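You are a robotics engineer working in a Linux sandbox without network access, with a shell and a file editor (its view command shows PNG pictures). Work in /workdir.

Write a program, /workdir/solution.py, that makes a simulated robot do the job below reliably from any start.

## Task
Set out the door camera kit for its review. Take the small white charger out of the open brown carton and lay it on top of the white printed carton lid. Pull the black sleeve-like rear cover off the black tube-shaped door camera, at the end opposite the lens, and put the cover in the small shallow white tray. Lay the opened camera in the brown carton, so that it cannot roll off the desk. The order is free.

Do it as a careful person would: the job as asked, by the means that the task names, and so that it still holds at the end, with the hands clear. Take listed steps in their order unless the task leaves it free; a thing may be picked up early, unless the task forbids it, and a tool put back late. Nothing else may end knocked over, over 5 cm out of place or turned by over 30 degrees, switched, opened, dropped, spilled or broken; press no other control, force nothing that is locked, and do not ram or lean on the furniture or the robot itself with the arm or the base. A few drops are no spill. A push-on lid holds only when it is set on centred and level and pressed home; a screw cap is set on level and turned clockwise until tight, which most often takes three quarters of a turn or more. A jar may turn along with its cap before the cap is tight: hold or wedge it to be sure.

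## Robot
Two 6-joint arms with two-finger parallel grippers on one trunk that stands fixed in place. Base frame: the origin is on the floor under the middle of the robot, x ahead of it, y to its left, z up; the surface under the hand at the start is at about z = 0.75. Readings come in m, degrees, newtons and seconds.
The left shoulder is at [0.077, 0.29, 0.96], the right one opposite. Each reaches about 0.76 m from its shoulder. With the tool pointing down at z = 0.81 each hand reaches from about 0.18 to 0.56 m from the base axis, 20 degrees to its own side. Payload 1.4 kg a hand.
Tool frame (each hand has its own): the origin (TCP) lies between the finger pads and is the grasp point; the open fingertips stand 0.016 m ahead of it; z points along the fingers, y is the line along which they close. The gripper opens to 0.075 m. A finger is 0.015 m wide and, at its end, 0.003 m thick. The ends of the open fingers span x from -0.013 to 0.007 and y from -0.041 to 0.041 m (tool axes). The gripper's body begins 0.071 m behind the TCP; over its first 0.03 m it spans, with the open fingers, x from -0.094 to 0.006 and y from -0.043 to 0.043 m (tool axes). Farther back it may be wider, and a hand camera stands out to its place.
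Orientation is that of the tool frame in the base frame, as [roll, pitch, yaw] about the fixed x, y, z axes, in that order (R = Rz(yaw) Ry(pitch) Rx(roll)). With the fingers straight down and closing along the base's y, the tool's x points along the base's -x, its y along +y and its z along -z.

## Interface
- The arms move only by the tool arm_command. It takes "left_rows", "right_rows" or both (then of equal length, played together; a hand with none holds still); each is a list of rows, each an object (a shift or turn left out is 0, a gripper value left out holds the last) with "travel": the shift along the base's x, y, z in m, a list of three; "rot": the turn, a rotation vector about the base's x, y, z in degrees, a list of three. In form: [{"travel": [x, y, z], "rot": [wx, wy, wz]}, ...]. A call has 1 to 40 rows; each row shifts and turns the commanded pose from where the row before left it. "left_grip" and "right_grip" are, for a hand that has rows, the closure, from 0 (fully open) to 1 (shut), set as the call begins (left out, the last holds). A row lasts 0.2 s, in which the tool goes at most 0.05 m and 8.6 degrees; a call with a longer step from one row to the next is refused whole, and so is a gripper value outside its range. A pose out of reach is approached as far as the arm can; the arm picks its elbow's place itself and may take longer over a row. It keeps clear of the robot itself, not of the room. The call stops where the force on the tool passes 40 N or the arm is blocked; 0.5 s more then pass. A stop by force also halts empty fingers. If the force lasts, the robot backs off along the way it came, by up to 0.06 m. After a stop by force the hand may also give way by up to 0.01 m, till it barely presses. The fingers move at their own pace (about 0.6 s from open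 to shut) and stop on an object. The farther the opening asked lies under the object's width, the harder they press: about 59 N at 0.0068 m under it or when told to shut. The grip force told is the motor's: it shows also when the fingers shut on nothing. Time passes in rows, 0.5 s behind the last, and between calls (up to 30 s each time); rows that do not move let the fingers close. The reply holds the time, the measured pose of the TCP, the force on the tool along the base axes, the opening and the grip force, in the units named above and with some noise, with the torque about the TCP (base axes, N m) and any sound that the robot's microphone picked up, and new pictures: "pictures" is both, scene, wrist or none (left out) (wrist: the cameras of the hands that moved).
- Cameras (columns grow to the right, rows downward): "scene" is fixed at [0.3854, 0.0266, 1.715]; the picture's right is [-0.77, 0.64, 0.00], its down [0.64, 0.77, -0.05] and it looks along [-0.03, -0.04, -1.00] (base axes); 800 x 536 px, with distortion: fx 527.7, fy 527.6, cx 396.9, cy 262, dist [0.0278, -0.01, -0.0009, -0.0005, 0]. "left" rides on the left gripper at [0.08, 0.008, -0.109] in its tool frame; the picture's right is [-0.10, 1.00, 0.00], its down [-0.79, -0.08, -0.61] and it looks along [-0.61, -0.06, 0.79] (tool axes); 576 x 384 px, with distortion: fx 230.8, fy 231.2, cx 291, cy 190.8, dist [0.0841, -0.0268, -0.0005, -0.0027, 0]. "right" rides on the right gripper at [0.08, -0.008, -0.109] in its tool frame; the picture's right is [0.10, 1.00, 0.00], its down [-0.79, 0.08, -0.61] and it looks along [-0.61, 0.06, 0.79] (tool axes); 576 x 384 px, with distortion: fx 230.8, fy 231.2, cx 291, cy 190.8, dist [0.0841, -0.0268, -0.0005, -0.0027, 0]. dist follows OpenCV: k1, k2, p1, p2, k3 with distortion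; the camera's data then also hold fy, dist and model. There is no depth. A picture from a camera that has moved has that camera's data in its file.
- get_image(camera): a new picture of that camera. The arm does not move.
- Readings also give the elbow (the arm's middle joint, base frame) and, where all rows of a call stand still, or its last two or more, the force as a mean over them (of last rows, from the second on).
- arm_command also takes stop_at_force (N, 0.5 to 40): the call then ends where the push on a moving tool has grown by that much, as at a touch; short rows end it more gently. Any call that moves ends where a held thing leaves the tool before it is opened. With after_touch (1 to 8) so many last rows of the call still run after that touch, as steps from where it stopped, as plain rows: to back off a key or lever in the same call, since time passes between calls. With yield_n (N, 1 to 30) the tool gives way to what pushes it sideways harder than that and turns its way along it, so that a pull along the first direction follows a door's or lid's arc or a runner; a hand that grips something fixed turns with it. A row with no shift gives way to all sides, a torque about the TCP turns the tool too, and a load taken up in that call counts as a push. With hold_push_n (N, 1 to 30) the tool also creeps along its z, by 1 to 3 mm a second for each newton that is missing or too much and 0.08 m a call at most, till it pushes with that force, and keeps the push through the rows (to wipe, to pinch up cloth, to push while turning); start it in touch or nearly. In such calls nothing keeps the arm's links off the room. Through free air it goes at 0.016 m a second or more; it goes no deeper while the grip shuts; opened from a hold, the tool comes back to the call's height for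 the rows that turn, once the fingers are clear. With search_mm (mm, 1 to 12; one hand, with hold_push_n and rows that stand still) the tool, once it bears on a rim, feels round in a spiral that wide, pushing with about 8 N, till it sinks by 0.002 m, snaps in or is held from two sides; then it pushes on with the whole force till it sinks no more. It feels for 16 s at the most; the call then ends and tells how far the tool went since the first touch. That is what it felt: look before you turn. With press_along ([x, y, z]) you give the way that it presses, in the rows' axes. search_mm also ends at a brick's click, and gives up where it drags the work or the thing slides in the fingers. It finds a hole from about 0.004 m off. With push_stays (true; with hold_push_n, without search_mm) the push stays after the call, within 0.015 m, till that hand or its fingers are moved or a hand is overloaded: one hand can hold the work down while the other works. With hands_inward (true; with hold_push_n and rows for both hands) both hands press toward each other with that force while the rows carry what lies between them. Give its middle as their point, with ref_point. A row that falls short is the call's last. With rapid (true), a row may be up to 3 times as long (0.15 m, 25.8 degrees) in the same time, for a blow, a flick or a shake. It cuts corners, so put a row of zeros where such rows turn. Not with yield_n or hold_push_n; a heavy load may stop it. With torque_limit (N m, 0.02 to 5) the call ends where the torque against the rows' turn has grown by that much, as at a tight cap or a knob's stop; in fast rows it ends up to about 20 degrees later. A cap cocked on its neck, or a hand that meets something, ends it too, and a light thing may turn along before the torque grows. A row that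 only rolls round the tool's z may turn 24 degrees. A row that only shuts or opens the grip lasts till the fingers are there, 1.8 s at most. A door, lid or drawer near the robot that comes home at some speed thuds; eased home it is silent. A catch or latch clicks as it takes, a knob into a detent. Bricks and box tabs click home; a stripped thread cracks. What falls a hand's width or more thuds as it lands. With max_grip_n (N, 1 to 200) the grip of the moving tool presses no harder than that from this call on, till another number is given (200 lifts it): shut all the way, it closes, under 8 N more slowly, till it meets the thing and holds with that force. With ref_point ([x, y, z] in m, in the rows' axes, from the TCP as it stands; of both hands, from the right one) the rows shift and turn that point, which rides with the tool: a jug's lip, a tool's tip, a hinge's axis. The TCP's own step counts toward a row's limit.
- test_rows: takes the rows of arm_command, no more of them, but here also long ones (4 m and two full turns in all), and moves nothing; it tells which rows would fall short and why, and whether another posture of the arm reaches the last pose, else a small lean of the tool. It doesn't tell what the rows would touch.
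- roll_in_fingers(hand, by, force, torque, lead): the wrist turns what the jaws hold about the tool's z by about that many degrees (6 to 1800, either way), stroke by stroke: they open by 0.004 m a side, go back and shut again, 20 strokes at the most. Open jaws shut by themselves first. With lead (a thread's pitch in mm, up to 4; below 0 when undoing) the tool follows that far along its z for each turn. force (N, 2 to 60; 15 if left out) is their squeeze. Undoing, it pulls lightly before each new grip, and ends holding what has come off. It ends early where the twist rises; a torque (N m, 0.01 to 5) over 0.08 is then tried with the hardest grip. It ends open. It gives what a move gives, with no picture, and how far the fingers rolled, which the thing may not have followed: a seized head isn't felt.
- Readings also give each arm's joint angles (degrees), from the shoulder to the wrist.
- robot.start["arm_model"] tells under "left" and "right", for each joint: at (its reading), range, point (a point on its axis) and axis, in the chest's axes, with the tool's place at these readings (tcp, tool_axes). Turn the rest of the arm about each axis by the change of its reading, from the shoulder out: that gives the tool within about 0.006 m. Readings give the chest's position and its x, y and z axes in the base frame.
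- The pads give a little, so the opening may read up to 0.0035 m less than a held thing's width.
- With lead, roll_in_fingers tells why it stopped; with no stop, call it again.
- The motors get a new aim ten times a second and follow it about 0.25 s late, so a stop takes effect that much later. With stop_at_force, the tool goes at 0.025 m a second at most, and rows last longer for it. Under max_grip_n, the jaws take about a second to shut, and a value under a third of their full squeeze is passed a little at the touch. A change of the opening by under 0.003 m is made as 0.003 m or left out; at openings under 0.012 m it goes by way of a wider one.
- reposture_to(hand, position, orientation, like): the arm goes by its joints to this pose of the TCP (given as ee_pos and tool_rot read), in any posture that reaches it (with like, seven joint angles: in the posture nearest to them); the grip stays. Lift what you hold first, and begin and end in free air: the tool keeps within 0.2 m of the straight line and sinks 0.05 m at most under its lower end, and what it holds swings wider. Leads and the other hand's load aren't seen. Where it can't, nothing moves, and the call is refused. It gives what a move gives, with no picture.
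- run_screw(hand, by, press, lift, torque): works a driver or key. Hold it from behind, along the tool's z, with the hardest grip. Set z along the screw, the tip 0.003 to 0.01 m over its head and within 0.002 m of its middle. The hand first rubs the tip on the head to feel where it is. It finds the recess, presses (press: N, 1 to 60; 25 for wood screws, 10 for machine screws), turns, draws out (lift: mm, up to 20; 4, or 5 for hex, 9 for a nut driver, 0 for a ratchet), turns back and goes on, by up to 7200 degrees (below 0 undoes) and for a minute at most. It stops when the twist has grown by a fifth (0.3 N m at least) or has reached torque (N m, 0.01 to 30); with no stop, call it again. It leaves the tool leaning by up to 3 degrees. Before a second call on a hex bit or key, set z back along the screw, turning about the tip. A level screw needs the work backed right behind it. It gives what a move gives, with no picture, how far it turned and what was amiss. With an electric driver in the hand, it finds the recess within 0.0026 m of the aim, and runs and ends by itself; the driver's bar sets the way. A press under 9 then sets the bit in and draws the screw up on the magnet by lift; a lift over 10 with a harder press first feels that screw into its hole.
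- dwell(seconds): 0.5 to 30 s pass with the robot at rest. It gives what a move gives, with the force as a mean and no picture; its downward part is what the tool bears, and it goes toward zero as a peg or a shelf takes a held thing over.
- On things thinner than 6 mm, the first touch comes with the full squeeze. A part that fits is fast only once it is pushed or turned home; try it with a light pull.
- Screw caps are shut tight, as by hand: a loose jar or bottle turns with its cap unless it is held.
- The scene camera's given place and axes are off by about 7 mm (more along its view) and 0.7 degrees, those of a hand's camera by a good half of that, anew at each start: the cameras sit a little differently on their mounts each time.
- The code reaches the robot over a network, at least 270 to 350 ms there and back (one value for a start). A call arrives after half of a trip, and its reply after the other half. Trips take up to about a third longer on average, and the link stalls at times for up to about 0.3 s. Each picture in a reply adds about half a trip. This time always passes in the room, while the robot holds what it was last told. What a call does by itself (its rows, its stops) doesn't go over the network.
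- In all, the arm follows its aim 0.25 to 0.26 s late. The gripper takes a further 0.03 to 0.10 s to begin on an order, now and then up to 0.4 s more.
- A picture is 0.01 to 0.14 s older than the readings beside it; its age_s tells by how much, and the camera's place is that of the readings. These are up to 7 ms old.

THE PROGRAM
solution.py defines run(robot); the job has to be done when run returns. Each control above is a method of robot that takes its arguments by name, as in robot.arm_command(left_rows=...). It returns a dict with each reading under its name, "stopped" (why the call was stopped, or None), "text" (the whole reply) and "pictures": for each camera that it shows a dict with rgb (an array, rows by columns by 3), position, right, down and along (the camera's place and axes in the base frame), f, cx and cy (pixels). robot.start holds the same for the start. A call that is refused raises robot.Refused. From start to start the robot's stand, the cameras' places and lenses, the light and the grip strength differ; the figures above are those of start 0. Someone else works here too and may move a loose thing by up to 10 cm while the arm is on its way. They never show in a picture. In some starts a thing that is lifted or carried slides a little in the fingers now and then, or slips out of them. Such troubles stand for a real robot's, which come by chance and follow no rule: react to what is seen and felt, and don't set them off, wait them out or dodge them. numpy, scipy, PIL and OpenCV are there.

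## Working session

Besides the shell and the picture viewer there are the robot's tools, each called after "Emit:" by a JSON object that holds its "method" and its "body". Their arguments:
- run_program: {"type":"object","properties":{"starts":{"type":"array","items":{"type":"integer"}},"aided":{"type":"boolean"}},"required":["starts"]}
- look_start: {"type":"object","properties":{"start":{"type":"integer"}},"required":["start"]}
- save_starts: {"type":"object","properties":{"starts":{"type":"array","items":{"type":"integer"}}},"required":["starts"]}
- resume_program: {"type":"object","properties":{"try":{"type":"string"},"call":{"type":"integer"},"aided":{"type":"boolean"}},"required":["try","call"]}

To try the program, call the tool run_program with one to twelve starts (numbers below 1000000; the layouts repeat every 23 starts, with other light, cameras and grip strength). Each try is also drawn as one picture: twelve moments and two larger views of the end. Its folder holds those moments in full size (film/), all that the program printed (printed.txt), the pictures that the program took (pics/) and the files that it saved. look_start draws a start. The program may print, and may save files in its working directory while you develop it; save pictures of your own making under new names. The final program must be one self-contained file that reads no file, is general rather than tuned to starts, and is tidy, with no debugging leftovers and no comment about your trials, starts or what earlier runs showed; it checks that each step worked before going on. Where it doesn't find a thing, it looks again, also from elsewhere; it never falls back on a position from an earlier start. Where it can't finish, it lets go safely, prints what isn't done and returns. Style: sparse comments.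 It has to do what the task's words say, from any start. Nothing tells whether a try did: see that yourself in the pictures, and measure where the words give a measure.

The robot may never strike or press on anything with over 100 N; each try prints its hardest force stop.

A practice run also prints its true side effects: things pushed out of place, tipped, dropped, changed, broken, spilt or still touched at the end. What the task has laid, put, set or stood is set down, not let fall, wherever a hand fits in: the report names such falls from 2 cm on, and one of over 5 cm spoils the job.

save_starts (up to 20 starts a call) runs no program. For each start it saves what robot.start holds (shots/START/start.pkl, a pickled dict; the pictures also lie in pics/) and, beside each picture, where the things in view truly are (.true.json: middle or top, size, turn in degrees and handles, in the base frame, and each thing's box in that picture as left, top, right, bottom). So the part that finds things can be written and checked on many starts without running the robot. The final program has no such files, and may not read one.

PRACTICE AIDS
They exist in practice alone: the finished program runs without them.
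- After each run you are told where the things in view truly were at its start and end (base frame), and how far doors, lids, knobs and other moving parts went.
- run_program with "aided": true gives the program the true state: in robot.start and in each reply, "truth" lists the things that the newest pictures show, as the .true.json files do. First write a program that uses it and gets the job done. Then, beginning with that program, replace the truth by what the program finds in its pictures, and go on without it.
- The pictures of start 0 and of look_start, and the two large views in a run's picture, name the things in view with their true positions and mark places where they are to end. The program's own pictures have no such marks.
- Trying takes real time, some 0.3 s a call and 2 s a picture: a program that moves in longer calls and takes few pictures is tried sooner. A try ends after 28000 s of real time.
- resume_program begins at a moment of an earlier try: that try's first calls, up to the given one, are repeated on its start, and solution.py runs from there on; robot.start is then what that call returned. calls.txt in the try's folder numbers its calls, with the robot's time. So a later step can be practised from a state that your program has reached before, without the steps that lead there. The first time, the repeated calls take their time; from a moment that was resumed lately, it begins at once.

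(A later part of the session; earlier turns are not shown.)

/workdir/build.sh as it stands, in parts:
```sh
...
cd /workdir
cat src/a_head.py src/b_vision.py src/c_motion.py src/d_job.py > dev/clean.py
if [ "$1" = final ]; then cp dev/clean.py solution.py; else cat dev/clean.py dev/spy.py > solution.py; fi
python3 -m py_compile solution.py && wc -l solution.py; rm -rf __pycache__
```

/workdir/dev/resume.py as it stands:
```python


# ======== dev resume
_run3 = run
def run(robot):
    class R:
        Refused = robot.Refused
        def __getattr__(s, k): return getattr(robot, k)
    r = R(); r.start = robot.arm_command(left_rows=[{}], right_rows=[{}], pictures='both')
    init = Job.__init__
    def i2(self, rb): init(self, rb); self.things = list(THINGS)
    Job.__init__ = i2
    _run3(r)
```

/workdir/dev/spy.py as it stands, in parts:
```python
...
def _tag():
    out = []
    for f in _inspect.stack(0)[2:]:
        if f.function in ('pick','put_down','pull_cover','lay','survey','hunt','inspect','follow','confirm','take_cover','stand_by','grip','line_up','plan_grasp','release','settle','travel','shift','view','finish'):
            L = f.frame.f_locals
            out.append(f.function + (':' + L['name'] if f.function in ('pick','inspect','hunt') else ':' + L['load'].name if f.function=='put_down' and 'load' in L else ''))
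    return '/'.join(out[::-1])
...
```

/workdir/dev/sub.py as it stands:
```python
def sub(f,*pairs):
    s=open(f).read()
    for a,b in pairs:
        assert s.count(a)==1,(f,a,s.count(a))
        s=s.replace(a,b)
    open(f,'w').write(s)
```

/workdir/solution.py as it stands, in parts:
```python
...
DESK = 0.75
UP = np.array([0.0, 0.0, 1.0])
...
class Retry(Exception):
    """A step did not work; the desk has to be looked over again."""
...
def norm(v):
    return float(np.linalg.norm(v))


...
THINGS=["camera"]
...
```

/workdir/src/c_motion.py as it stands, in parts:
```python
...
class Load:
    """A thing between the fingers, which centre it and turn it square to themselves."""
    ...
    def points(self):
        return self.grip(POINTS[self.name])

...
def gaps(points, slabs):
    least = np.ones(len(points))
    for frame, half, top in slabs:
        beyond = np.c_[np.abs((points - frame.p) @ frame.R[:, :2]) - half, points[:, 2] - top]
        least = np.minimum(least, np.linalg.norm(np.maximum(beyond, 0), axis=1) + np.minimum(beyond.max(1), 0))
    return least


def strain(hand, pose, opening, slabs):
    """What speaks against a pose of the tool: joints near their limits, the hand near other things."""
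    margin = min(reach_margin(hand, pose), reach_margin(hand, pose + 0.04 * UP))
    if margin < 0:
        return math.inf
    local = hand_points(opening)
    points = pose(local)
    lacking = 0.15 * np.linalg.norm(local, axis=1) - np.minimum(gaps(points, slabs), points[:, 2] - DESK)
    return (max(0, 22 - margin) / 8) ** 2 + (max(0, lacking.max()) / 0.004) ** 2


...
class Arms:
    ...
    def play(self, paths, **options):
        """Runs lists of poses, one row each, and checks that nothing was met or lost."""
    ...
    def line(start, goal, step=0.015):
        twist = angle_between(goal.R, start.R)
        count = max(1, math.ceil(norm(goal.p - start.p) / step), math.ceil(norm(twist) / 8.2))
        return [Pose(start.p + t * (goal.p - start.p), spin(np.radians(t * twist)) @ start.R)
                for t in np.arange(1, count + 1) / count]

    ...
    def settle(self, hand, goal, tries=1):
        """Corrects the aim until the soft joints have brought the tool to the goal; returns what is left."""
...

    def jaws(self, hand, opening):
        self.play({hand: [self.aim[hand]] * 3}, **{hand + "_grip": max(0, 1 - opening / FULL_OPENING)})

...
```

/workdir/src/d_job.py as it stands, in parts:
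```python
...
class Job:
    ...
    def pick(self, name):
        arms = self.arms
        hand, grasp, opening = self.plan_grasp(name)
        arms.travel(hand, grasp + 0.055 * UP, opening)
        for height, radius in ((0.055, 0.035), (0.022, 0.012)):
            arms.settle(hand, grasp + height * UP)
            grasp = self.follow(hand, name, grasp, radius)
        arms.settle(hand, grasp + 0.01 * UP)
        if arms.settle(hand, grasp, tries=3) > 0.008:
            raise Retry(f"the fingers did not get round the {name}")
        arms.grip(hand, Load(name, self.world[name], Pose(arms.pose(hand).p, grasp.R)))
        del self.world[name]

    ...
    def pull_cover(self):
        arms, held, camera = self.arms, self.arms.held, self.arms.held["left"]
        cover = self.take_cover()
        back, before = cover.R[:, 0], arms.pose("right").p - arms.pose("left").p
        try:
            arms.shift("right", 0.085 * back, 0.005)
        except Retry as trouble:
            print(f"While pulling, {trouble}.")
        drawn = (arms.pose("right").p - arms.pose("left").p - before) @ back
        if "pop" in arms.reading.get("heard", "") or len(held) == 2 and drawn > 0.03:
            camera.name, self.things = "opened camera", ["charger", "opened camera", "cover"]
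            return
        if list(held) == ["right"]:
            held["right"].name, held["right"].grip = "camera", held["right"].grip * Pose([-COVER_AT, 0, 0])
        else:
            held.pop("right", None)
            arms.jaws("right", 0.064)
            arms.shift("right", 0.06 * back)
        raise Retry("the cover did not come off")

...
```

View /workdir/v/a.png

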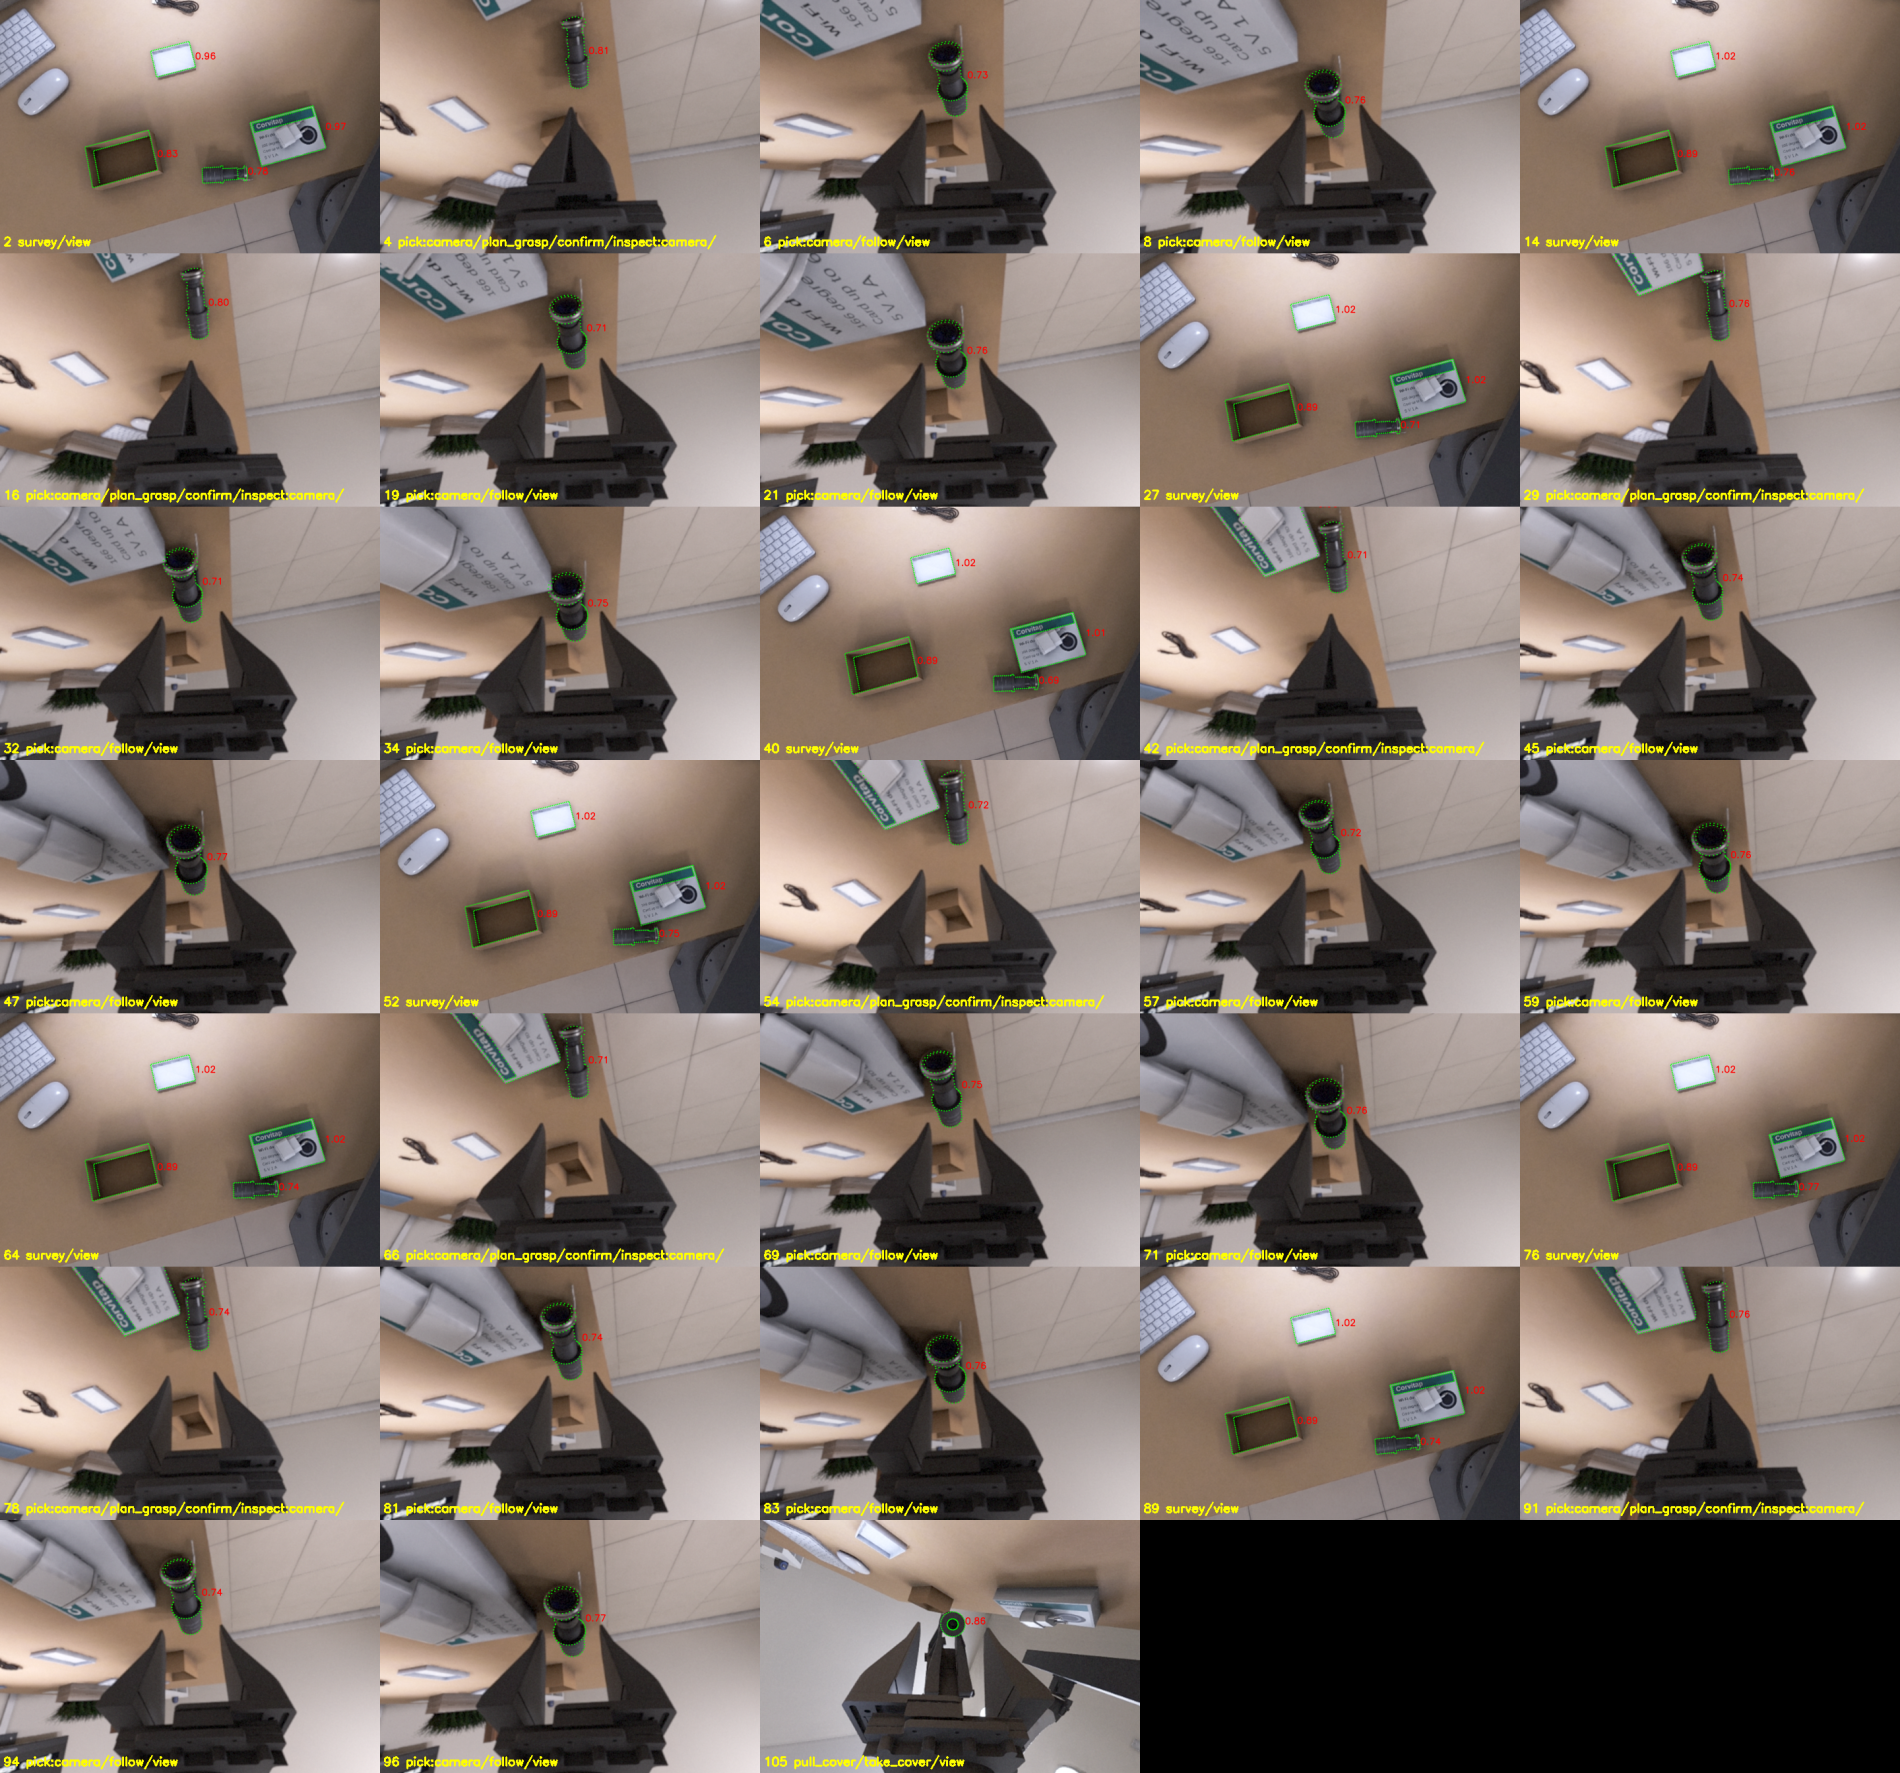

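```bash
cd /workdir; python3 - <<'E'
import sys; sys.path.insert(0,'dev')
from sub import sub
sub('src/c_motion.py',
('''    lacking = 0.15 * np.linalg.norm(local, axis=1) - np.minimum(gaps(points, slabs), points[:, 2] - DESK)
    return (max(0, 22 - margin) / 8) ** 2 + (max(0, lacking.max()) / 0.004) ** 2
''','''    room = np.minimum(gaps(points, slabs), points[:, 2] - DESK)
    lacking = (0.15 * np.linalg.norm(local, axis=1) - room).max()
    return (max(0, 22 - margin) / 8) ** 2 + (max(0, lacking) / 0.004) ** 2 + np.clip(-room.min() / 0.001, 0, 5)
'''),
('''    def jaws(self''','''    def sink(self, hand, goal):
        """Lowers open fingers to a goal; tells whether nothing was in their way."""
        self.settle(hand, goal + 0.01 * UP)
        return self.settle(hand, goal) < 0.014 and self.settle(hand, goal, tries=2) < 0.008

    def jaws(self'''))
sub('src/d_job.py',
('''        arms.settle(hand, grasp + 0.01 * UP)
        if arms.settle(hand, grasp, tries=3) > 0.008:
            raise Retry(f"the fingers did not get round the {name}")
''','''        if not arms.sink(hand, grasp):
            arms.play({hand: arms.line(arms.aim[hand], grasp + 0.022 * UP)})
            arms.jaws(hand, Load(name, self.world[name], grasp).width + 0.007)
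            if not arms.sink(hand, grasp):
                raise Retry(f"the fingers did not get round the {name}")
'''),
('''camera.name, self.things = "opened camera", ["charger", "opened camera", "cover"]
''','''camera.name = "opened camera"
            self.things[1:] = ["opened camera", "cover"]
'''))
sub('dev/resume.py',("self.things = list(THINGS)","self.things = list(THINGS); self.tries['charger'] = 99"),
("    Job.__init__ = i2\n","    Job.__init__ = i2\n    sv = Job.survey\n    Job.survey = lambda self, names: sv(self, [n for n in names if n != 'charger'])\n"))
sub('dev/spy.py',("'line_up',","'line_up','sink',"))
E
./build.sh; (echo 'THINGS=["charger","camera"]'; cat dev/resume.py) >> solution.py
```

```text
1244 solution.py
```

Emit:
{"method": "resume_program", "body": {"try": "013_start15", "call": 68, "aided": true}}

```text
start 15: the program ran to its end; ended at 333 s after 54 calls; force stops 0; side effects: none; picture: runs/016_start15/film.png
truly, at the start (base frame, m): usb charger middle [0.575, 0.217, 0.779], turned -135.0 degrees; carton lid middle [0.325, 0.0, 0.761], turned -135.0 degrees; door camera middle [0.503, 0.088, 0.767], turned 131.0 degrees; camera carton middle [0.586, 0.206, 0.775], turned -135.0 degrees; fisheye lens middle [0.472, 0.059, 0.765], turned -19.0 degrees; focus ring middle [0.48, 0.066, 0.765], turned to 60.0 degrees (shut 0.0, open 120.0); camera antenna middle [0.477, 0.08, 0.757], turned to 0.9 degrees (shut 0.0, open 90.0); rear cover middle [0.521, 0.105, 0.769], turned 131.0 degrees; power bank middle [0.329, -0.408, 0.761], turned -65.0 degrees; power bank button middle [0.312, -0.431, 0.773], slid to -0.0 (shut 0.0, open 0.002)
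truly, at the end (base frame, m): usb charger middle [0.319, -0.008, 0.783], turned 150.0 degrees; carton lid middle [0.325, -0.001, 0.761], turned -135.0 degrees; door camera middle [0.6, 0.209, 0.769], turned 133.0 degrees; camera carton middle [0.586, 0.206, 0.775], turned -135.0 degrees; power bank button middle [0.312, -0.431, 0.773], slid to -0.0 (shut 0.0, open 0.002); mains switch middle [0.336, -0.625, 0.795], turned to -11.0 degrees (shut -11.0, open 11.0); power bank middle [0.329, -0.408, 0.761], turned -65.0 degrees; pen middle [0.177, -0.658, 0.755], turned -115.0 degrees; stubby screwdriver middle [0.226, -0.75, 0.766], turned -25.0 degrees; usb stick middle [0.318, -0.813, 0.754], turned -105.0 degrees; back leaf middle [0.604, -0.484, 0.81], turned to 28.0 degrees (shut 0.0, open 28.0); caution sign middle [0.604, -0.454, 0.81], turned 179.0 degrees
truly, parts that move: focus ring turns from 0 (shut) to 120 (open) degrees: 60 at the start, 60 to 60 on the way, 60 at the end; camera antenna turns from 0 (shut) to 90 (open) degrees: 0.9 at the start, 0.9 to 0.9 on the way, 0.9 at the end; power bank button slides from 0 (shut) to 2 (open) mm: -0 at the start, -0 to -0 on the way, -0 at the end; mains switch turns from -11 (shut) to 11 (open) degrees: -11 at the start, -11 to -11 on the way, -11 at the end; back leaf turns from 0 (shut) to 28 (open) degrees: 28 at the start, 28 to 28 on the way, 28 at the end; left mouse button turns from 0 (shut) to 2 (open) degrees: -0 at the start, -0 to -0 on the way, -0 at the end; scroll wheel turns from 0 (shut) to 360 (open) degrees: -0 at the start, -0 to -0 on the way, -0 at the end; right mouse button turns from 0 (shut) to 2 (open) degrees: -0 at the start, -0 to -0 on the way, -0 at the end
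[53] Not done: the charger is not in or on the lid.
calls 54 cpu 18
```

```bash
cd /workdir && ls && cat build.sh && wc -l src/*.py dev/*.py && ls tries 2>/dev/null | tail -30
```

```text
build.sh
dev
pics
runs
shots
solution.py
src
start0
v
#!/bin/bash
cd /workdir
cat src/a_head.py src/b_vision.py src/c_motion.py src/d_job.py > dev/clean.py
if [ "$1" = final ]; then cp dev/clean.py solution.py; else cat dev/clean.py dev/spy.py > solution.py; fi
python3 -m py_compile solution.py && wc -l solution.py; rm -rf __pycache__
   157 src/a_head.py
   388 src/b_vision.py
   375 src/c_motion.py
   267 src/d_job.py
   100 dev/aided1.py
   189 dev/c_motion_old.py
  1187 dev/clean.py
    12 dev/crop.py
    11 dev/data.py
    24 dev/e1.py
    41 dev/e2.py
    13 dev/ends.py
    42 dev/fing.py
    21 dev/geo.py
    18 dev/gr.py
    24 dev/inject.py
    18 dev/kin0.py
    58 dev/lib0.py
    45 dev/lv.py
     9 dev/m.py
    18 dev/mont.py
    17 dev/pl.py
    23 dev/replay.py
    15 dev/resume.py
    13 dev/show.py
    11 dev/show2.py
   413 dev/solution_aided.py
    57 dev/spy.py
     6 dev/sub.py
    15 dev/t.py
    15 dev/tab.py
    21 dev/tcover.py
    32 dev/thand.py
    14 dev/tr.py
     8 dev/trace.py
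    22 dev/tscene.py
    15 dev/tscene2.py
    45 dev/ttrack.py
    23 dev/ttube.py
    30 dev/vis.py
    31 dev/why.py
    12 dev/zoom.py
    17 dev/zv.py
  3872 total
```

```bash
cd /workdir && cat src/a_head.py src/b_vision.py
```

```text
"""Sets out the door camera kit: charger on the lid, rear cover in the tray, camera in the carton."""
import contextlib
import itertools
import math

import cv2
import numpy as np
from scipy.spatial.transform import Rotation

DESK = 0.75
UP = np.array([0.0, 0.0, 1.0])
HANDS = ("left", "right")
SIDE = {"left": 1, "right": -1}
OTHER = {"left": "right", "right": "left"}


class Retry(Exception):
    """A step did not work; the desk has to be looked over again."""


# ---------------------------------------------------------------- geometry

def turn(heading=0.0, roll=0.0, dip=0.0):
    """Frame whose x points along a heading and dips below level; roll is about the heading."""
    h, r, d = math.radians(heading), math.radians(roll), math.radians(dip)
    ch, sh, cr, sr, cd, sd = math.cos(h), math.sin(h), math.cos(r), math.sin(r), math.cos(d), math.sin(d)
    return (np.array([[ch, -sh * cr, sh * sr], [sh, ch * cr, -ch * sr], [0, sr, cr]])
            @ np.array([[cd, 0, sd], [0, 1, 0], [-sd, 0, cd]]))


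def tool(heading, tilt=0.0, roll=0.0):
    """Fingers down, then tilted toward a heading and rolled about it; they close across it."""
    return turn(heading, roll, -tilt) * [-1, 1, -1]


def spin(vector):
    return Rotation.from_rotvec(vector).as_matrix()


def angle_between(a, b):
    return Rotation.from_matrix(a @ b.T).as_rotvec(degrees=True)


def heading_of(v):
    return math.degrees(math.atan2(v[1], v[0]))


def facing(pose):
    """The heading of a pose of the tool."""
    return heading_of(pose.R[:, 1]) - 90


def wrap(angle):
    return (angle + 180) % 360 - 180


def norm(v):
    return float(np.linalg.norm(v))


class Pose:
    def __init__(self, p, R=np.eye(3)):
        self.p, self.R = np.array(p, float), R

    def __call__(self, points):
        return np.asarray(points) @ self.R.T + self.p

    def __mul__(self, other):
        return Pose(self(other.p), self.R @ other.R)

    def __add__(self, shift):
        return Pose(self.p + shift, self.R)

    def __sub__(self, shift):
        return Pose(self.p - shift, self.R)

    @property
    def inv(self):
        return Pose(-self.p @ self.R, self.R.T)

    @property
    def heading(self):
        return heading_of(self.R[:, 0])


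# ---------------------------------------------------------------- the kit

def block(x0, x1, width, z0, z1):
    return np.array(list(itertools.product((x0, x1), (-width / 2, width / 2), (z0, z1))))


def lathe(*profile):
    a = np.linspace(0, 2 * np.pi, 24, endpoint=False)
    return np.vstack([np.c_[np.full(24, x), r * np.cos(a), r * np.sin(a)] for x, r in profile])


def rounded(x, width, thickness, radius):
    a = np.radians(np.add.outer([0, 90, 180, 270], [1, 30, 60, 89]).ravel())
    y = np.sign(np.cos(a)) * (width / 2 - radius) + radius * np.cos(a)
    z = np.sign(np.sin(a)) * (thickness / 2 - radius) + radius * np.sin(a)
    return np.c_[np.full(16, x), y, z]


# Boxes have their origin in the middle of the foot. The camera's x runs from the lens to the
# rear, the cover's from the open end to the shut one, the charger's from the socket to the pins.
BOXES = {"carton": (0.130, 0.085, 0.050), "lid": (0.136, 0.091, 0.022), "tray": (0.085, 0.060, 0.010)}
FRONT = [lathe((-0.049, 0.006), (-0.0455, 0.015), (-0.0415, 0.015)), lathe((-0.0415, 0.010), (-0.029, 0.010)),
         lathe((-0.029, 0.0115), (0.001, 0.0118)), lathe((0.001, 0.0175), (0.006, 0.0175))]
LENS = lathe((-0.0462, 0.0122))
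ANTENNA_TIP = (-0.063, 0, 0)
SHAPES = {
    **{name: [block(-x / 2, x / 2, y, 0, z)] for name, (x, y, z) in BOXES.items()},
    "camera": FRONT + [lathe((0.006, 0.0155), (0.042, 0.0155))],
    "opened camera": FRONT + [lathe((0.006, 0.012), (0.0295, 0.012))],
    "cover": [lathe((-0.018, 0.0155), (0.018, 0.0155))],
    "charger": [np.vstack([rounded(x, 0.038, 0.022, 0.005) for x in (-0.032, -0.004)]),
                np.vstack([rounded(x, 0.034, 0.014, 0.0065) for x in (-0.004, 0.0135)])],
}
POINTS = {name: np.vstack(parts) for name, parts in SHAPES.items()}
POINTS["charger"] = np.vstack([POINTS["charger"], block(0.0135, 0.032, 0.022, -0.002, 0.002)])
for _name in ("camera", "opened camera"):
    POINTS[_name] = np.vstack([POINTS[_name], ANTENNA_TIP])
COVER_AT = 0.024
LEAN = 59
GOALS = {"charger": "lid", "cover": "tray", "opened camera": "carton"}
FLOORS = {"lid": 0.022, "tray": 0.0015, "carton": 0.002}

# Sections of a finger in the tool frame: z, its least and greatest x, its thickness.
FINGER = [(0.016, -0.003, 0.007, 0.0025), (0.004, -0.015, 0.007, 0.005), (-0.012, -0.025, 0.007, 0.0075),
          (-0.035, -0.044, 0.007, 0.016), (-0.06, -0.09, 0.007, 0.024)]


def fingers(opening, sections=None):
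    return [np.array([(x, side * (opening / 2 + y), z) for z, *xs, thick in FINGER[:sections] for x in xs for y in (0, thick)])
            for side in (-1, 1)]


def resting(name, xy, R, floor=DESK):
    """The pose in which a thing, turned by R, touches a level floor."""
    return Pose([xy[0], xy[1], floor - (POINTS[name] @ R[2]).min()], R)


def standing(pose):
    return abs(pose.R[2, 0]) > 0.7


def within(point, name, pose, margin=0.0):
    x, y, _ = pose.inv(point)
    return abs(x) < BOXES[name][0] / 2 - margin and abs(y) < BOXES[name][1] / 2 - margin


def box_under(point, world):
    return next((box for box in BOXES if box in world and within(point, box, world[box], -0.004)), None)


def floor_of(box, world):
    return DESK if box is None else world[box].p[2] + FLOORS[box]


# ---------------------------------------------------------------- pictures

# How red, green and blue change, in proportion, from outside an edge to its inside;
# the fourth number tells how much the opposite change counts.
BLACK = np.array([-2.2, -0.6, 1.0, -1])
WHITE = np.array([-3.0, 0.5, 4.0, -1])
GREY = np.array([-4.0, 0.0, 4.0, -1])
DARK = np.array([-0.8, -0.8, -0.8, -1])
TEAL = np.array([-2.5, 1.0, 0.5, -1])
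BROWN = np.array([1.5, -1.0, -1.8, -1])
METAL = np.array([-0.8, -0.8, -0.8, 1])
CARD = np.array([-1.3, -1.3, -1.3, 0.5])
DARK_IN = {None: BLACK, "carton": GREY, "lid": DARK, "tray": DARK}
PALE = ("lid", "tray", "charger")
PATCHES = {"carton": (BROWN, 0.08), "lid": (WHITE, 0.09), "tray": (WHITE, 0.06), "charger": (WHITE, 0.04),
           "camera": (BLACK, 0.055), "opened camera": (BLACK, 0.05), "cover": (BLACK, 0.035)}
STRIPE = (-0.064, 0.064, -0.042, -0.023, 0.022)
PRINTED_RING = (-0.040, 0.011, 0.022)
FAR_SPREAD = (0.01, 0.01, 0.001, 0.01, 0.01, 8)
NEAR_SPREAD = (0.015, 0.015, 0.008, 3, 3, 8)
LEAST_SCORE = {"lid": 0.62, "carton": 0.42, "tray": 0.58, "charger": 0.66, "camera": 0.55, "opened camera": 0.45, "cover": 0.5}


class View:
    def __init__(self, picture, shift=0.0):
        u, _, vt = np.linalg.svd(np.c_[picture["right"], picture["down"], picture["along"]])
        self.camera = Pose(np.array(picture["position"]) + shift, u @ vt)
        self.focal = np.array([picture["f"], picture.get("fy", picture["f"])])
        self.centre = np.array([picture["cx"], picture["cy"]])
        self.lens = picture.get("dist", np.zeros(5))
        rgb = cv2.GaussianBlur(picture["rgb"].astype(np.float32), (0, 0), 0.7) + 8
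        self.pixels = np.dstack([rgb, np.ones(rgb.shape[:2], np.float32)])

    def project(self, points):
        local = (points - self.camera.p) @ self.camera.R
        depth = np.maximum(local[..., 2], np.maximum(np.hypot(local[..., 0], local[..., 1]) / 1.9, 1e-3))
        x, y = local[..., 0] / depth, local[..., 1] / depth
        k1, k2, p1, p2, k3 = self.lens
        r = x * x + y * y
        gain = 1 + r * (k1 + r * (k2 + r * k3))
        return np.stack([x * gain + 2 * p1 * x * y + p2 * (r + 2 * x * x),
                         y * gain + 2 * p2 * x * y + p1 * (r + 2 * y * y)], -1) * self.focal + self.centre

    def sample(self, pixels):
        """Colours at a grid of places in the picture, and whether it shows them."""
        values = cv2.remap(self.pixels, pixels.astype(np.float32), None, cv2.INTER_LINEAR, borderValue=(8, 8, 8, 0))
        return values[..., :3], values[..., 3] > 0.99

    def hide(self, points, margin=3):
        hull = cv2.convexHull(np.round(self.project(points)).astype(np.int32))
        shown = self.pixels[..., 3].copy()
        cv2.fillConvexPoly(shown, hull, 0)
        cv2.polylines(shown, [hull], True, 0, 2 * margin)
        self.pixels[..., 3] = shown

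    def pixel_size(self, point):
        return norm(point - self.camera.p) / self.focal[0]


def across(tangents):
    return tangents[:, ::-1] * [1, -1] / np.maximum(np.linalg.norm(tangents, axis=1, keepdims=True), 1e-12)


def silhouette(parts, eye, spacing, screens=()):
    """Points and tangents along the outline of convex parts, anticlockwise, where no screen meets it."""
    axis = np.vstack(parts).mean(0) - eye
    basis = turn(heading_of(axis), 0, -math.degrees(math.asin(axis[2] / norm(axis))))[:, [2, 1, 0]]

    def flat(points):
        local = (points - eye) @ basis
        return local[:, :2] / local[:, 2:] * norm(axis)

    rings = []
    for part in [*parts, *screens]:
        ring = part[cv2.convexHull(flat(part).astype(np.float32), returnPoints=False).ravel()]
        rings.append(np.vstack([ring, ring[:1]]))
    flats = [flat(ring) for ring in rings]
    sides = [np.diff(corners, axis=0) for corners in flats]
    points, tangents = [], []
    for k, ring in enumerate(rings[:len(parts)]):
        lengths = np.linalg.norm(sides[k], axis=1)
        ends = np.cumsum(lengths)
        places = np.arange(spacing / 2, ends[-1], spacing)
        side = np.searchsorted(ends, places)
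        along = np.diff(ring, axis=0)[side] / lengths[side, None]
        on_ring = ring[side + 1] - along * (ends[side] - places)[:, None]
        free, on_flat = np.ones(len(side), bool), flat(on_ring)
        for other in set(range(len(rings))) - {k}:
            normals = across(sides[other])
            free &= (on_flat @ normals.T - (flats[other][1:] * normals).sum(1)).max(1) > (1e-4 if other < k else -1e-4)
        points.append(on_ring[free])
        tangents.append(along[free])
    return np.vstack(points), np.vstack(tangents)


def border(x0, x1, y0, y1, z, spacing):
    """Points and tangents along a level rectangle, anticlockwise from above."""
    xs, ys = (np.linspace(a, b, 2 * math.ceil((b - a) / spacing) + 1)[1::2] for a, b in ((x0, x1), (y0, y1)))
    points = [(x, y, z) for y in (y0, y1) for x in xs] + [(x, y, z) for x in (x0, x1) for y in ys]
    return np.array(points), np.repeat([[1, 0, 0], [-1, 0, 0], [0, -1, 0], [0, 1, 0]], [len(xs)] * 2 + [len(ys)] * 2, 0)


def rim(name, inset, z, spacing):
    x, y = BOXES[name][0] / 2 - inset, BOXES[name][1] / 2 - inset
    return border(-x, x, -y, y, z, spacing)


def seen_over_rim(points, eye):
    """Which points in the carton's frame its walls leave in sight."""
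    x, y, z = BOXES["carton"]
    through = points + (eye - points) * np.maximum(z - points[:, 2:], 0) / np.maximum(eye[2] - points[:, 2:], 1e-3)
    return (points[:, 2] > z) | (np.abs(through[:, :2]) < [x / 2 - 0.004, y / 2 - 0.004]).all(1)


def edges(name, box=None, box_pose=None):
    """The model of a thing on the desk or in a box: it gives its edges' points, tangents and colours."""
    def model(pose, eye, spacing):
        local = pose.inv(eye)
        if name == "carton":
            points, tangents = rim(name, 0.002, 0.002, spacing)
            seen = seen_over_rim(points, local)
            groups = [(*rim(name, 0.001, BOXES[name][2], spacing), CARD), (points[seen], tangents[seen], DARK)]
        elif name == "tray":
            groups = [(*rim(name, 0, BOXES[name][2], spacing), WHITE)]
        elif name == "lid":
            groups = [(*silhouette(SHAPES[name], local, spacing), WHITE), (*border(*STRIPE, spacing), TEAL)]
        elif "camera" in name:
            ring, *body = SHAPES[name]
            groups = [(*silhouette(body, local, spacing, [ring]), DARK_IN[box])]
            if local[0] - LENS[0, 0] < -0.35 * norm(local - LENS[0]):
                groups += [(*silhouette([LENS], local, spacing), DARK), (*silhouette([ring], local, spacing), METAL),
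                           (*silhouette([body[2][:24]], local, spacing, [ring, *body[:2]]), DARK)]
            else:
                groups.append((*silhouette([ring], local, spacing, body), GREY))
        else:
            groups = [(*silhouette(SHAPES[name], local, spacing), WHITE if name in PALE else DARK_IN[box])]
        points, tangents = pose(np.vstack([g[0] for g in groups])), np.vstack([g[1] for g in groups]) @ pose.R.T
        colours = np.vstack([np.tile(g[2], (len(g[0]), 1)) for g in groups])
        seen = seen_over_rim(box_pose.inv(points), box_pose.inv(eye)) if box == "carton" else np.ones(len(points), bool)
        return (points[seen], tangents[seen], colours[seen]) if seen.sum() > 0.3 * len(seen) else (points, tangents, colours)
    return model


def rear_end(pose, eye, spacing):
    """The model of the cover seen end-on: a dark disc round a darker hole."""
    outlines = [silhouette([lathe((0.018, radius))], pose.inv(eye), radius / 6) for radius in (0.0155, 0.0069)]
    points, tangents = map(np.vstack, zip(*outlines))
    return pose(points), tangents @ pose.R.T, np.tile(DARK, (len(points), 1))


def fingertips(opening):
    def model(pose, eye, spacing):
        outlines = [silhouette([finger], pose.inv(eye), 0.0015) for finger in fingers(opening, 3)]
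        points, tangents = map(np.vstack, zip(*outlines))
        near = points[:, 2] > FINGER[2][0] + 0.0005
        return pose(points[near]), tangents[near] @ pose.R.T, np.tile(DARK, (near.sum(), 1))
    return model


def response(change, colours):
    """How well changes of colour across edges agree with what is expected there."""
    colours = colours.astype(np.float32)
    signed = np.einsum("ijk,ik->ij", change, colours[:, :3])
    return np.maximum(signed, -colours[:, 3:] * signed)


def fit(view, model, pose, spread, reach):
    """Moves a pose until the model's edges lie on the picture's; returns the share of them that do, and it.

    spread tells how far the pose may shift along, and turn about, the base axes.
    """
    size = view.pixel_size(pose.p)
    stiffness = np.r_[spread[:3], np.radians(spread[3:])] ** -2.0
    amounts, share, now = np.zeros(6), 0.0, pose
    for width in [*np.geomspace(max(reach / size, 2.5), 2.5, 6), 2.5, 2.5]:
        points, tangents, colours = model(now, view.camera.p, max(0.002, 2 * size))
        if len(points) < 8:
            return 0.0, pose
        at, rows = view.project(points), np.arange(len(points))
        normals = -across(view.project(points + 1e-4 * tangents) - at)
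        steps = np.arange(-math.ceil(width) - 2, math.ceil(width) + 2.1, 0.5)
        rgb, shown = view.sample(at[:, None] + steps[:, None] * normals[:, None])
        steps, shown = steps[2:-2], shown[:, :-4] & shown[:, 4:]
        strength = response((rgb[:, :-4] - rgb[:, 4:]) / rgb.mean(1, keepdims=True), colours) * shown
        peaks = (strength[:, 1:-1] >= np.maximum(strength[:, :-2], strength[:, 2:])) & shown[:, :-2] & shown[:, 2:]
        merit = np.tanh(np.maximum(strength[:, 1:-1], 0) / 0.8) * peaks * np.exp(-(steps[1:-1] / width) ** 2)
        best = merit.argmax(1)
        a, b, c = (strength[rows, best + k] for k in range(3))
        offsets = steps[best + 1] + 0.25 * np.clip((c - a) / np.maximum(2 * b - a - c, 1e-6), -1, 1)
        trust = np.tanh(np.maximum(b, 0) / 0.25) * peaks[rows, best]
        axes = np.eye(3)[:, None]
        motions = np.concatenate([axes + 0 * points, np.cross(axes, points - now.p)])
        slopes = ((view.project(points + 1e-4 * motions) - at) * normals).sum(2).T / 1e-4
        step = np.zeros(6)
        for _ in range(4):
            weights = 0.3 * trust / (1 + ((offsets - slopes @ step) / (0.5 * width)) ** 2) ** 2
            step = np.linalg.solve(slopes.T * weights @ slopes + np.diag(stiffness),
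                                   slopes.T * weights @ offsets - amounts * stiffness)
        amounts += step
        now = Pose(pose.p + amounts[:3], spin(amounts[3:]) @ pose.R)
        agreement = trust * np.exp(-((offsets - slopes @ step) / max(1.2, 0.0012 / size)) ** 2)
        share = agreement.sum() / max(shown[:, len(steps) // 2].sum(), 0.6 * len(at))
    return share, now


def plane_map(view, plane, cell, count):
    """The logarithms of the colours on a square of a plane, and where the picture shows it."""
    grid = np.arange(-count, count + 1) * cell
    rgb, shown = view.sample(view.project(plane(np.stack(np.broadcast_arrays(grid[:, None], grid, 0.0), -1))))
    return np.log(cv2.GaussianBlur(rgb, (0, 0), 0.7)), shown


def scan(view, model, poses, plane, radius, step=0.004):
    """Slides each pose about along a plane; returns the best score and place of each."""
    cell, count, pad = 0.002, round(radius / 0.002), 55
    logs, shown = plane_map(view, plane, cell, count + pad)
    stride, logs, shown = [len(logs), 1], logs.reshape(-1, 3), shown.ravel()
    shifts = np.array(list(itertools.product(range(-count, count + 1, round(step / cell)), repeat=2)))
    starts = (shifts + count + pad) @ stride
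    eye, found = plane.inv(view.camera.p), []

    def on_plane(points):
        rays = plane.inv(points) - eye
        return eye[:2] - rays[:, :2] * eye[2] / rays[:, 2:]

    for pose in poses if shown[starts].any() else []:
        points, tangents, colours = model(pose, view.camera.p, 0.007)
        at = on_plane(points)
        normals = across(on_plane(points + 1e-4 * tangents) - at)
        inner, outer = (np.clip(np.round((at + side * normals) / cell), -pad, pad).astype(int) @ stride
                        for side in (-step, step))
        inner, outer = inner[:, None] + starts, outer[:, None] + starts
        seen = shown[inner] & shown[outer]
        votes = np.tanh(response(logs.take(inner, 0) - logs.take(outer, 0), colours) / 0.6) * seen
        scores = votes.sum(0) / np.maximum(seen.sum(0), 0.7 * len(at) + 1e-6)
        found.append((scores.max(), pose + plane.R[:, :2] @ shifts[scores.argmax()] * cell))
    return found


def patches(view, name, centre, radius, count=10):
    """Places on the desk whose colour stands out from their surroundings as the thing's does."""
    colour, size = PATCHES[name]
    cell, half = 0.003, round(radius / 0.003) + 20
    logs, shown = plane_map(view, Pose([*centre[:2], DESK + 0.015]), cell, half)
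    logs[~shown] = np.median(logs[shown], 0) if shown.any() else 0
    blobs = cv2.GaussianBlur(logs @ colour[:3].astype(np.float32), (0, 0), size / cell / 4)
    ring = [np.roll(blobs, np.round(size / cell * turn(h)[:2, 0]).astype(int), (0, 1)) for h in range(0, 360, 30)]
    contrast = (blobs - np.sort(ring, 0)[-3]) * shown
    peaks = np.argwhere((contrast == cv2.dilate(contrast, np.ones((15, 15)))) & (contrast > 0.1))
    peaks = sorted((p for p in peaks if np.abs(p - half).max() * cell < radius), key=lambda p: -contrast[tuple(p)])
    return [centre[:2] + (p - half) * cell for p in peaks[:count]]


def overlap(view, name, pose, box, world):
    """How well the patch of the thing's colour in the picture covers its shape and no more."""
    def painted(parts):
        mask = np.zeros(view.pixels.shape[:2], np.uint8)
        for part in parts:
            cv2.fillConvexPoly(mask, cv2.convexHull(np.round(view.project(part) * 8).astype(np.int32)), 1, shift=3)
        return mask

    def carton_face(at, z):
        return painted([at(rim("carton", 0.002, z, 0.005)[0])])

    top = BOXES["carton"][2]
    shape = carton_face(pose, 0) & carton_face(pose, top) if name == "carton" else painted(map(pose, SHAPES[name]))
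    shown = (view.pixels[..., 3] > 0) & (carton_face(world[box], top) > 0 if box == "carton" else True)
    gap = cv2.distanceTransform(1 - shape, cv2.DIST_L2, 3) * view.pixel_size(pose.p)
    inner, outer = (np.log(view.pixels[part & shown, :3]) for part in (gap == 0, (gap > 0.002) & (gap < 0.014)))
    if min(len(inner), len(outer)) < 20:
        return 0.0
    red, _, blue = np.median(inner, 0)
    darker = np.median(outer[:, 0]) - np.percentile(inner[:, 0], 80 if name in PALE else 50)
    if name == "carton":
        toned = red - blue > 0.3
    else:
        limit = {True: -0.5, False: 0.3}[box == "carton"]
        toned = abs(red - blue) < 0.35 and (darker < limit) == (name in PALE)
    if not toned:
        return -0.5
    colour = DARK if name == "carton" else WHITE if name in PALE else DARK_IN[box]
    inner, outer = inner @ colour[:3], outer @ colour[:3]
    between = (np.median(inner) + np.median(outer)) / 2
    return (inner > between).mean() - (outer > between).mean()


def postures(name, box, world):
    """All the ways in which a thing can rest."""
    half, full = np.arange(0, 180, 7.5), np.arange(0, 360, 7.5)
    if name in BOXES:
        return [turn(h) for h in (full if name == "lid" else half)]
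    if name == "cover":
        return [turn(h) for h in half[::2]] + [turn(0, 0, 90)]
    if name == "charger":
        leaning = [turn(world[box].heading + h, 0, LEAN) for h in (0, 90, 180, 270)] if box == "carton" else []
        return leaning + [turn(h) @ R for h in full[::2] for R in (turn(), turn(0, 90))] + [turn(h, 0, -90) for h in half[::2]]
    return [turn(h, 0, -3) for h in full] + [turn(0, 0, 90)]


def possible(name, pose, box, world):
    if name in BOXES:
        return True
    if box_under(pose.p, world) != box:
        return False
    if box == "carton" and name == "charger" and 0.5 < -pose.R[2, 0] < 0.97:
        return not within(pose([-0.032, 0, 0]), box, world[box], 0.02)
    if box == "carton":
        return all(within(end, box, world[box], -0.002) for end in pose(np.vstack(SHAPES[name]))[::5])
    return box != "lid" or name != "cover" or norm((pose.p - world[box](PRINTED_RING))[:2]) > 0.018


def candidates(view, name, world, box, centre, radius, heights=(0,)):
    """Rough places of a thing around a centre, in a box or on the desk."""
    found = []
    for floor in floor_of(box, world) + np.array(heights):
        poses = [resting(name, centre, R, floor) for R in postures(name, box, world)]
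        plane = Pose([*centre[:2], floor + (BOXES[name][2] if name in BOXES else 0.017)])
        found += scan(view, edges(name, box, world.get(box)), poses, plane, radius)
    return sorted([(score, pose, box) for score, pose in found if possible(name, pose, box, world)], key=lambda f: -f[0])


def alike(a, b, shift, degrees):
    return norm(a.p - b.p) < shift and norm(angle_between(a.R, b.R)) < degrees


def best_fit(view, name, world, rough, spread):
    """Fits the likeliest of the rough places, favouring the one known; returns the best one's score and pose."""
    def favour(pose):
        return 0.06 * (name in world and alike(pose, world[name], 0.035, 25))

    best, tried = (0.0, None), []
    for score, pose, box in sorted(rough, key=lambda f: -f[0] - 2 * favour(f[1])):
        if len(tried) < 8 and not any(alike(pose, other, 0.012, 12) for other in tried):
            tried.append(pose)
            share, pose = fit(view, edges(name, box, world.get(box)), pose, spread, 0.007)
            best = max(best, ((score + share + overlap(view, name, pose, box, world)) / 3 + favour(pose), pose), key=lambda f: f[0])
    return best


def search(view, name, world, centre, radius, ruled_out=()):
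    """The pose of a thing within a radius of a centre, on the desk or in a box; None if it isn't seen."""
    from_afar = view.pixel_size(np.r_[centre[:2], DESK]) > 0.0015
    spread, heights = (FAR_SPREAD, (0,)) if from_afar else (NEAR_SPREAD, (-0.012, 0, 0.012))
    rough = []
    for spot in patches(view, name, centre, radius) if radius > 0.04 else [centre]:
        rough += candidates(view, name, world, None, spot, 0.04, heights)[:4 if radius > 0.04 else None]
    for box in BOXES if name not in BOXES else ():
        if box in world and norm((world[box].p - centre)[:2]) < radius + 0.04 and (name != "charger" or box == "carton"):
            rough += candidates(view, name, world, box, world[box].p, 0.06)
    rough = [f for f in rough if all(norm((f[1].p - place)[:2]) > 0.03 for place in ruled_out)]
    score, pose = best_fit(view, name, world, rough, spread)
    return pose if score > LEAST_SCORE[name] + (0.15 if radius <= 0.04 else 0) else None


def track(view, model, pose, radius):
    """Finds a thing again that is known to lie near a pose; None if it doesn't."""
    ray = view.camera.p - pose.p
    square = turn(heading_of(ray), 0, -math.degrees(math.asin(ray[2] / norm(ray))))[:, [1, 2, 0]]
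    starts = [pose]
    for step in (0.002, 0.004):
        rough = []
        for middle in pose.p + np.outer((-0.01, 0, 0.01), square[:, 2]):
            poses = [Pose(middle, turn(h) @ pose.R) for h in (-8, 0, 8)]
            rough += scan(view, model, poses, Pose(middle, square), radius, step)
        starts += [start for _, start in sorted(rough, key=lambda f: -f[0])[:3]]
    share, seen = max((fit(view, model, start, NEAR_SPREAD, 0.007) for start in starts), key=lambda f: f[0])
    return seen if share > 0.5 else None


def lid_top(view, pose):
    logs, shown = plane_map(view, pose * Pose([0, 0, BOXES["lid"][2]]), 0.002, 31)
    return cv2.GaussianBlur(logs.mean(2), (0, 0), 1.0)[:, 11:-11], shown[:, 11:-11]


def lying_on_lid(view, pose, bare):
    """Where something pale lies on the lid, by what has changed since it was seen bare."""
    top, shown = lid_top(view, pose)
    shown = cv2.erode((shown & bare[1]).astype(np.uint8), np.ones((7, 7))) > 0
    if shown.mean() < 0.6:
        return None
    change = (top - bare[0] - np.median((top - bare[0])[shown])) * shown
    change -= cv2.GaussianBlur(change, (0, 0), 12)
    if not 0.045 < (np.abs(change) > 0.18).mean() < 0.4:
        return None
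    x, y = (np.argwhere(change > 0.1).mean(0) - [31, 20]) * 0.002
    return pose * Pose([x, y, FLOORS["lid"] + 0.011])
```

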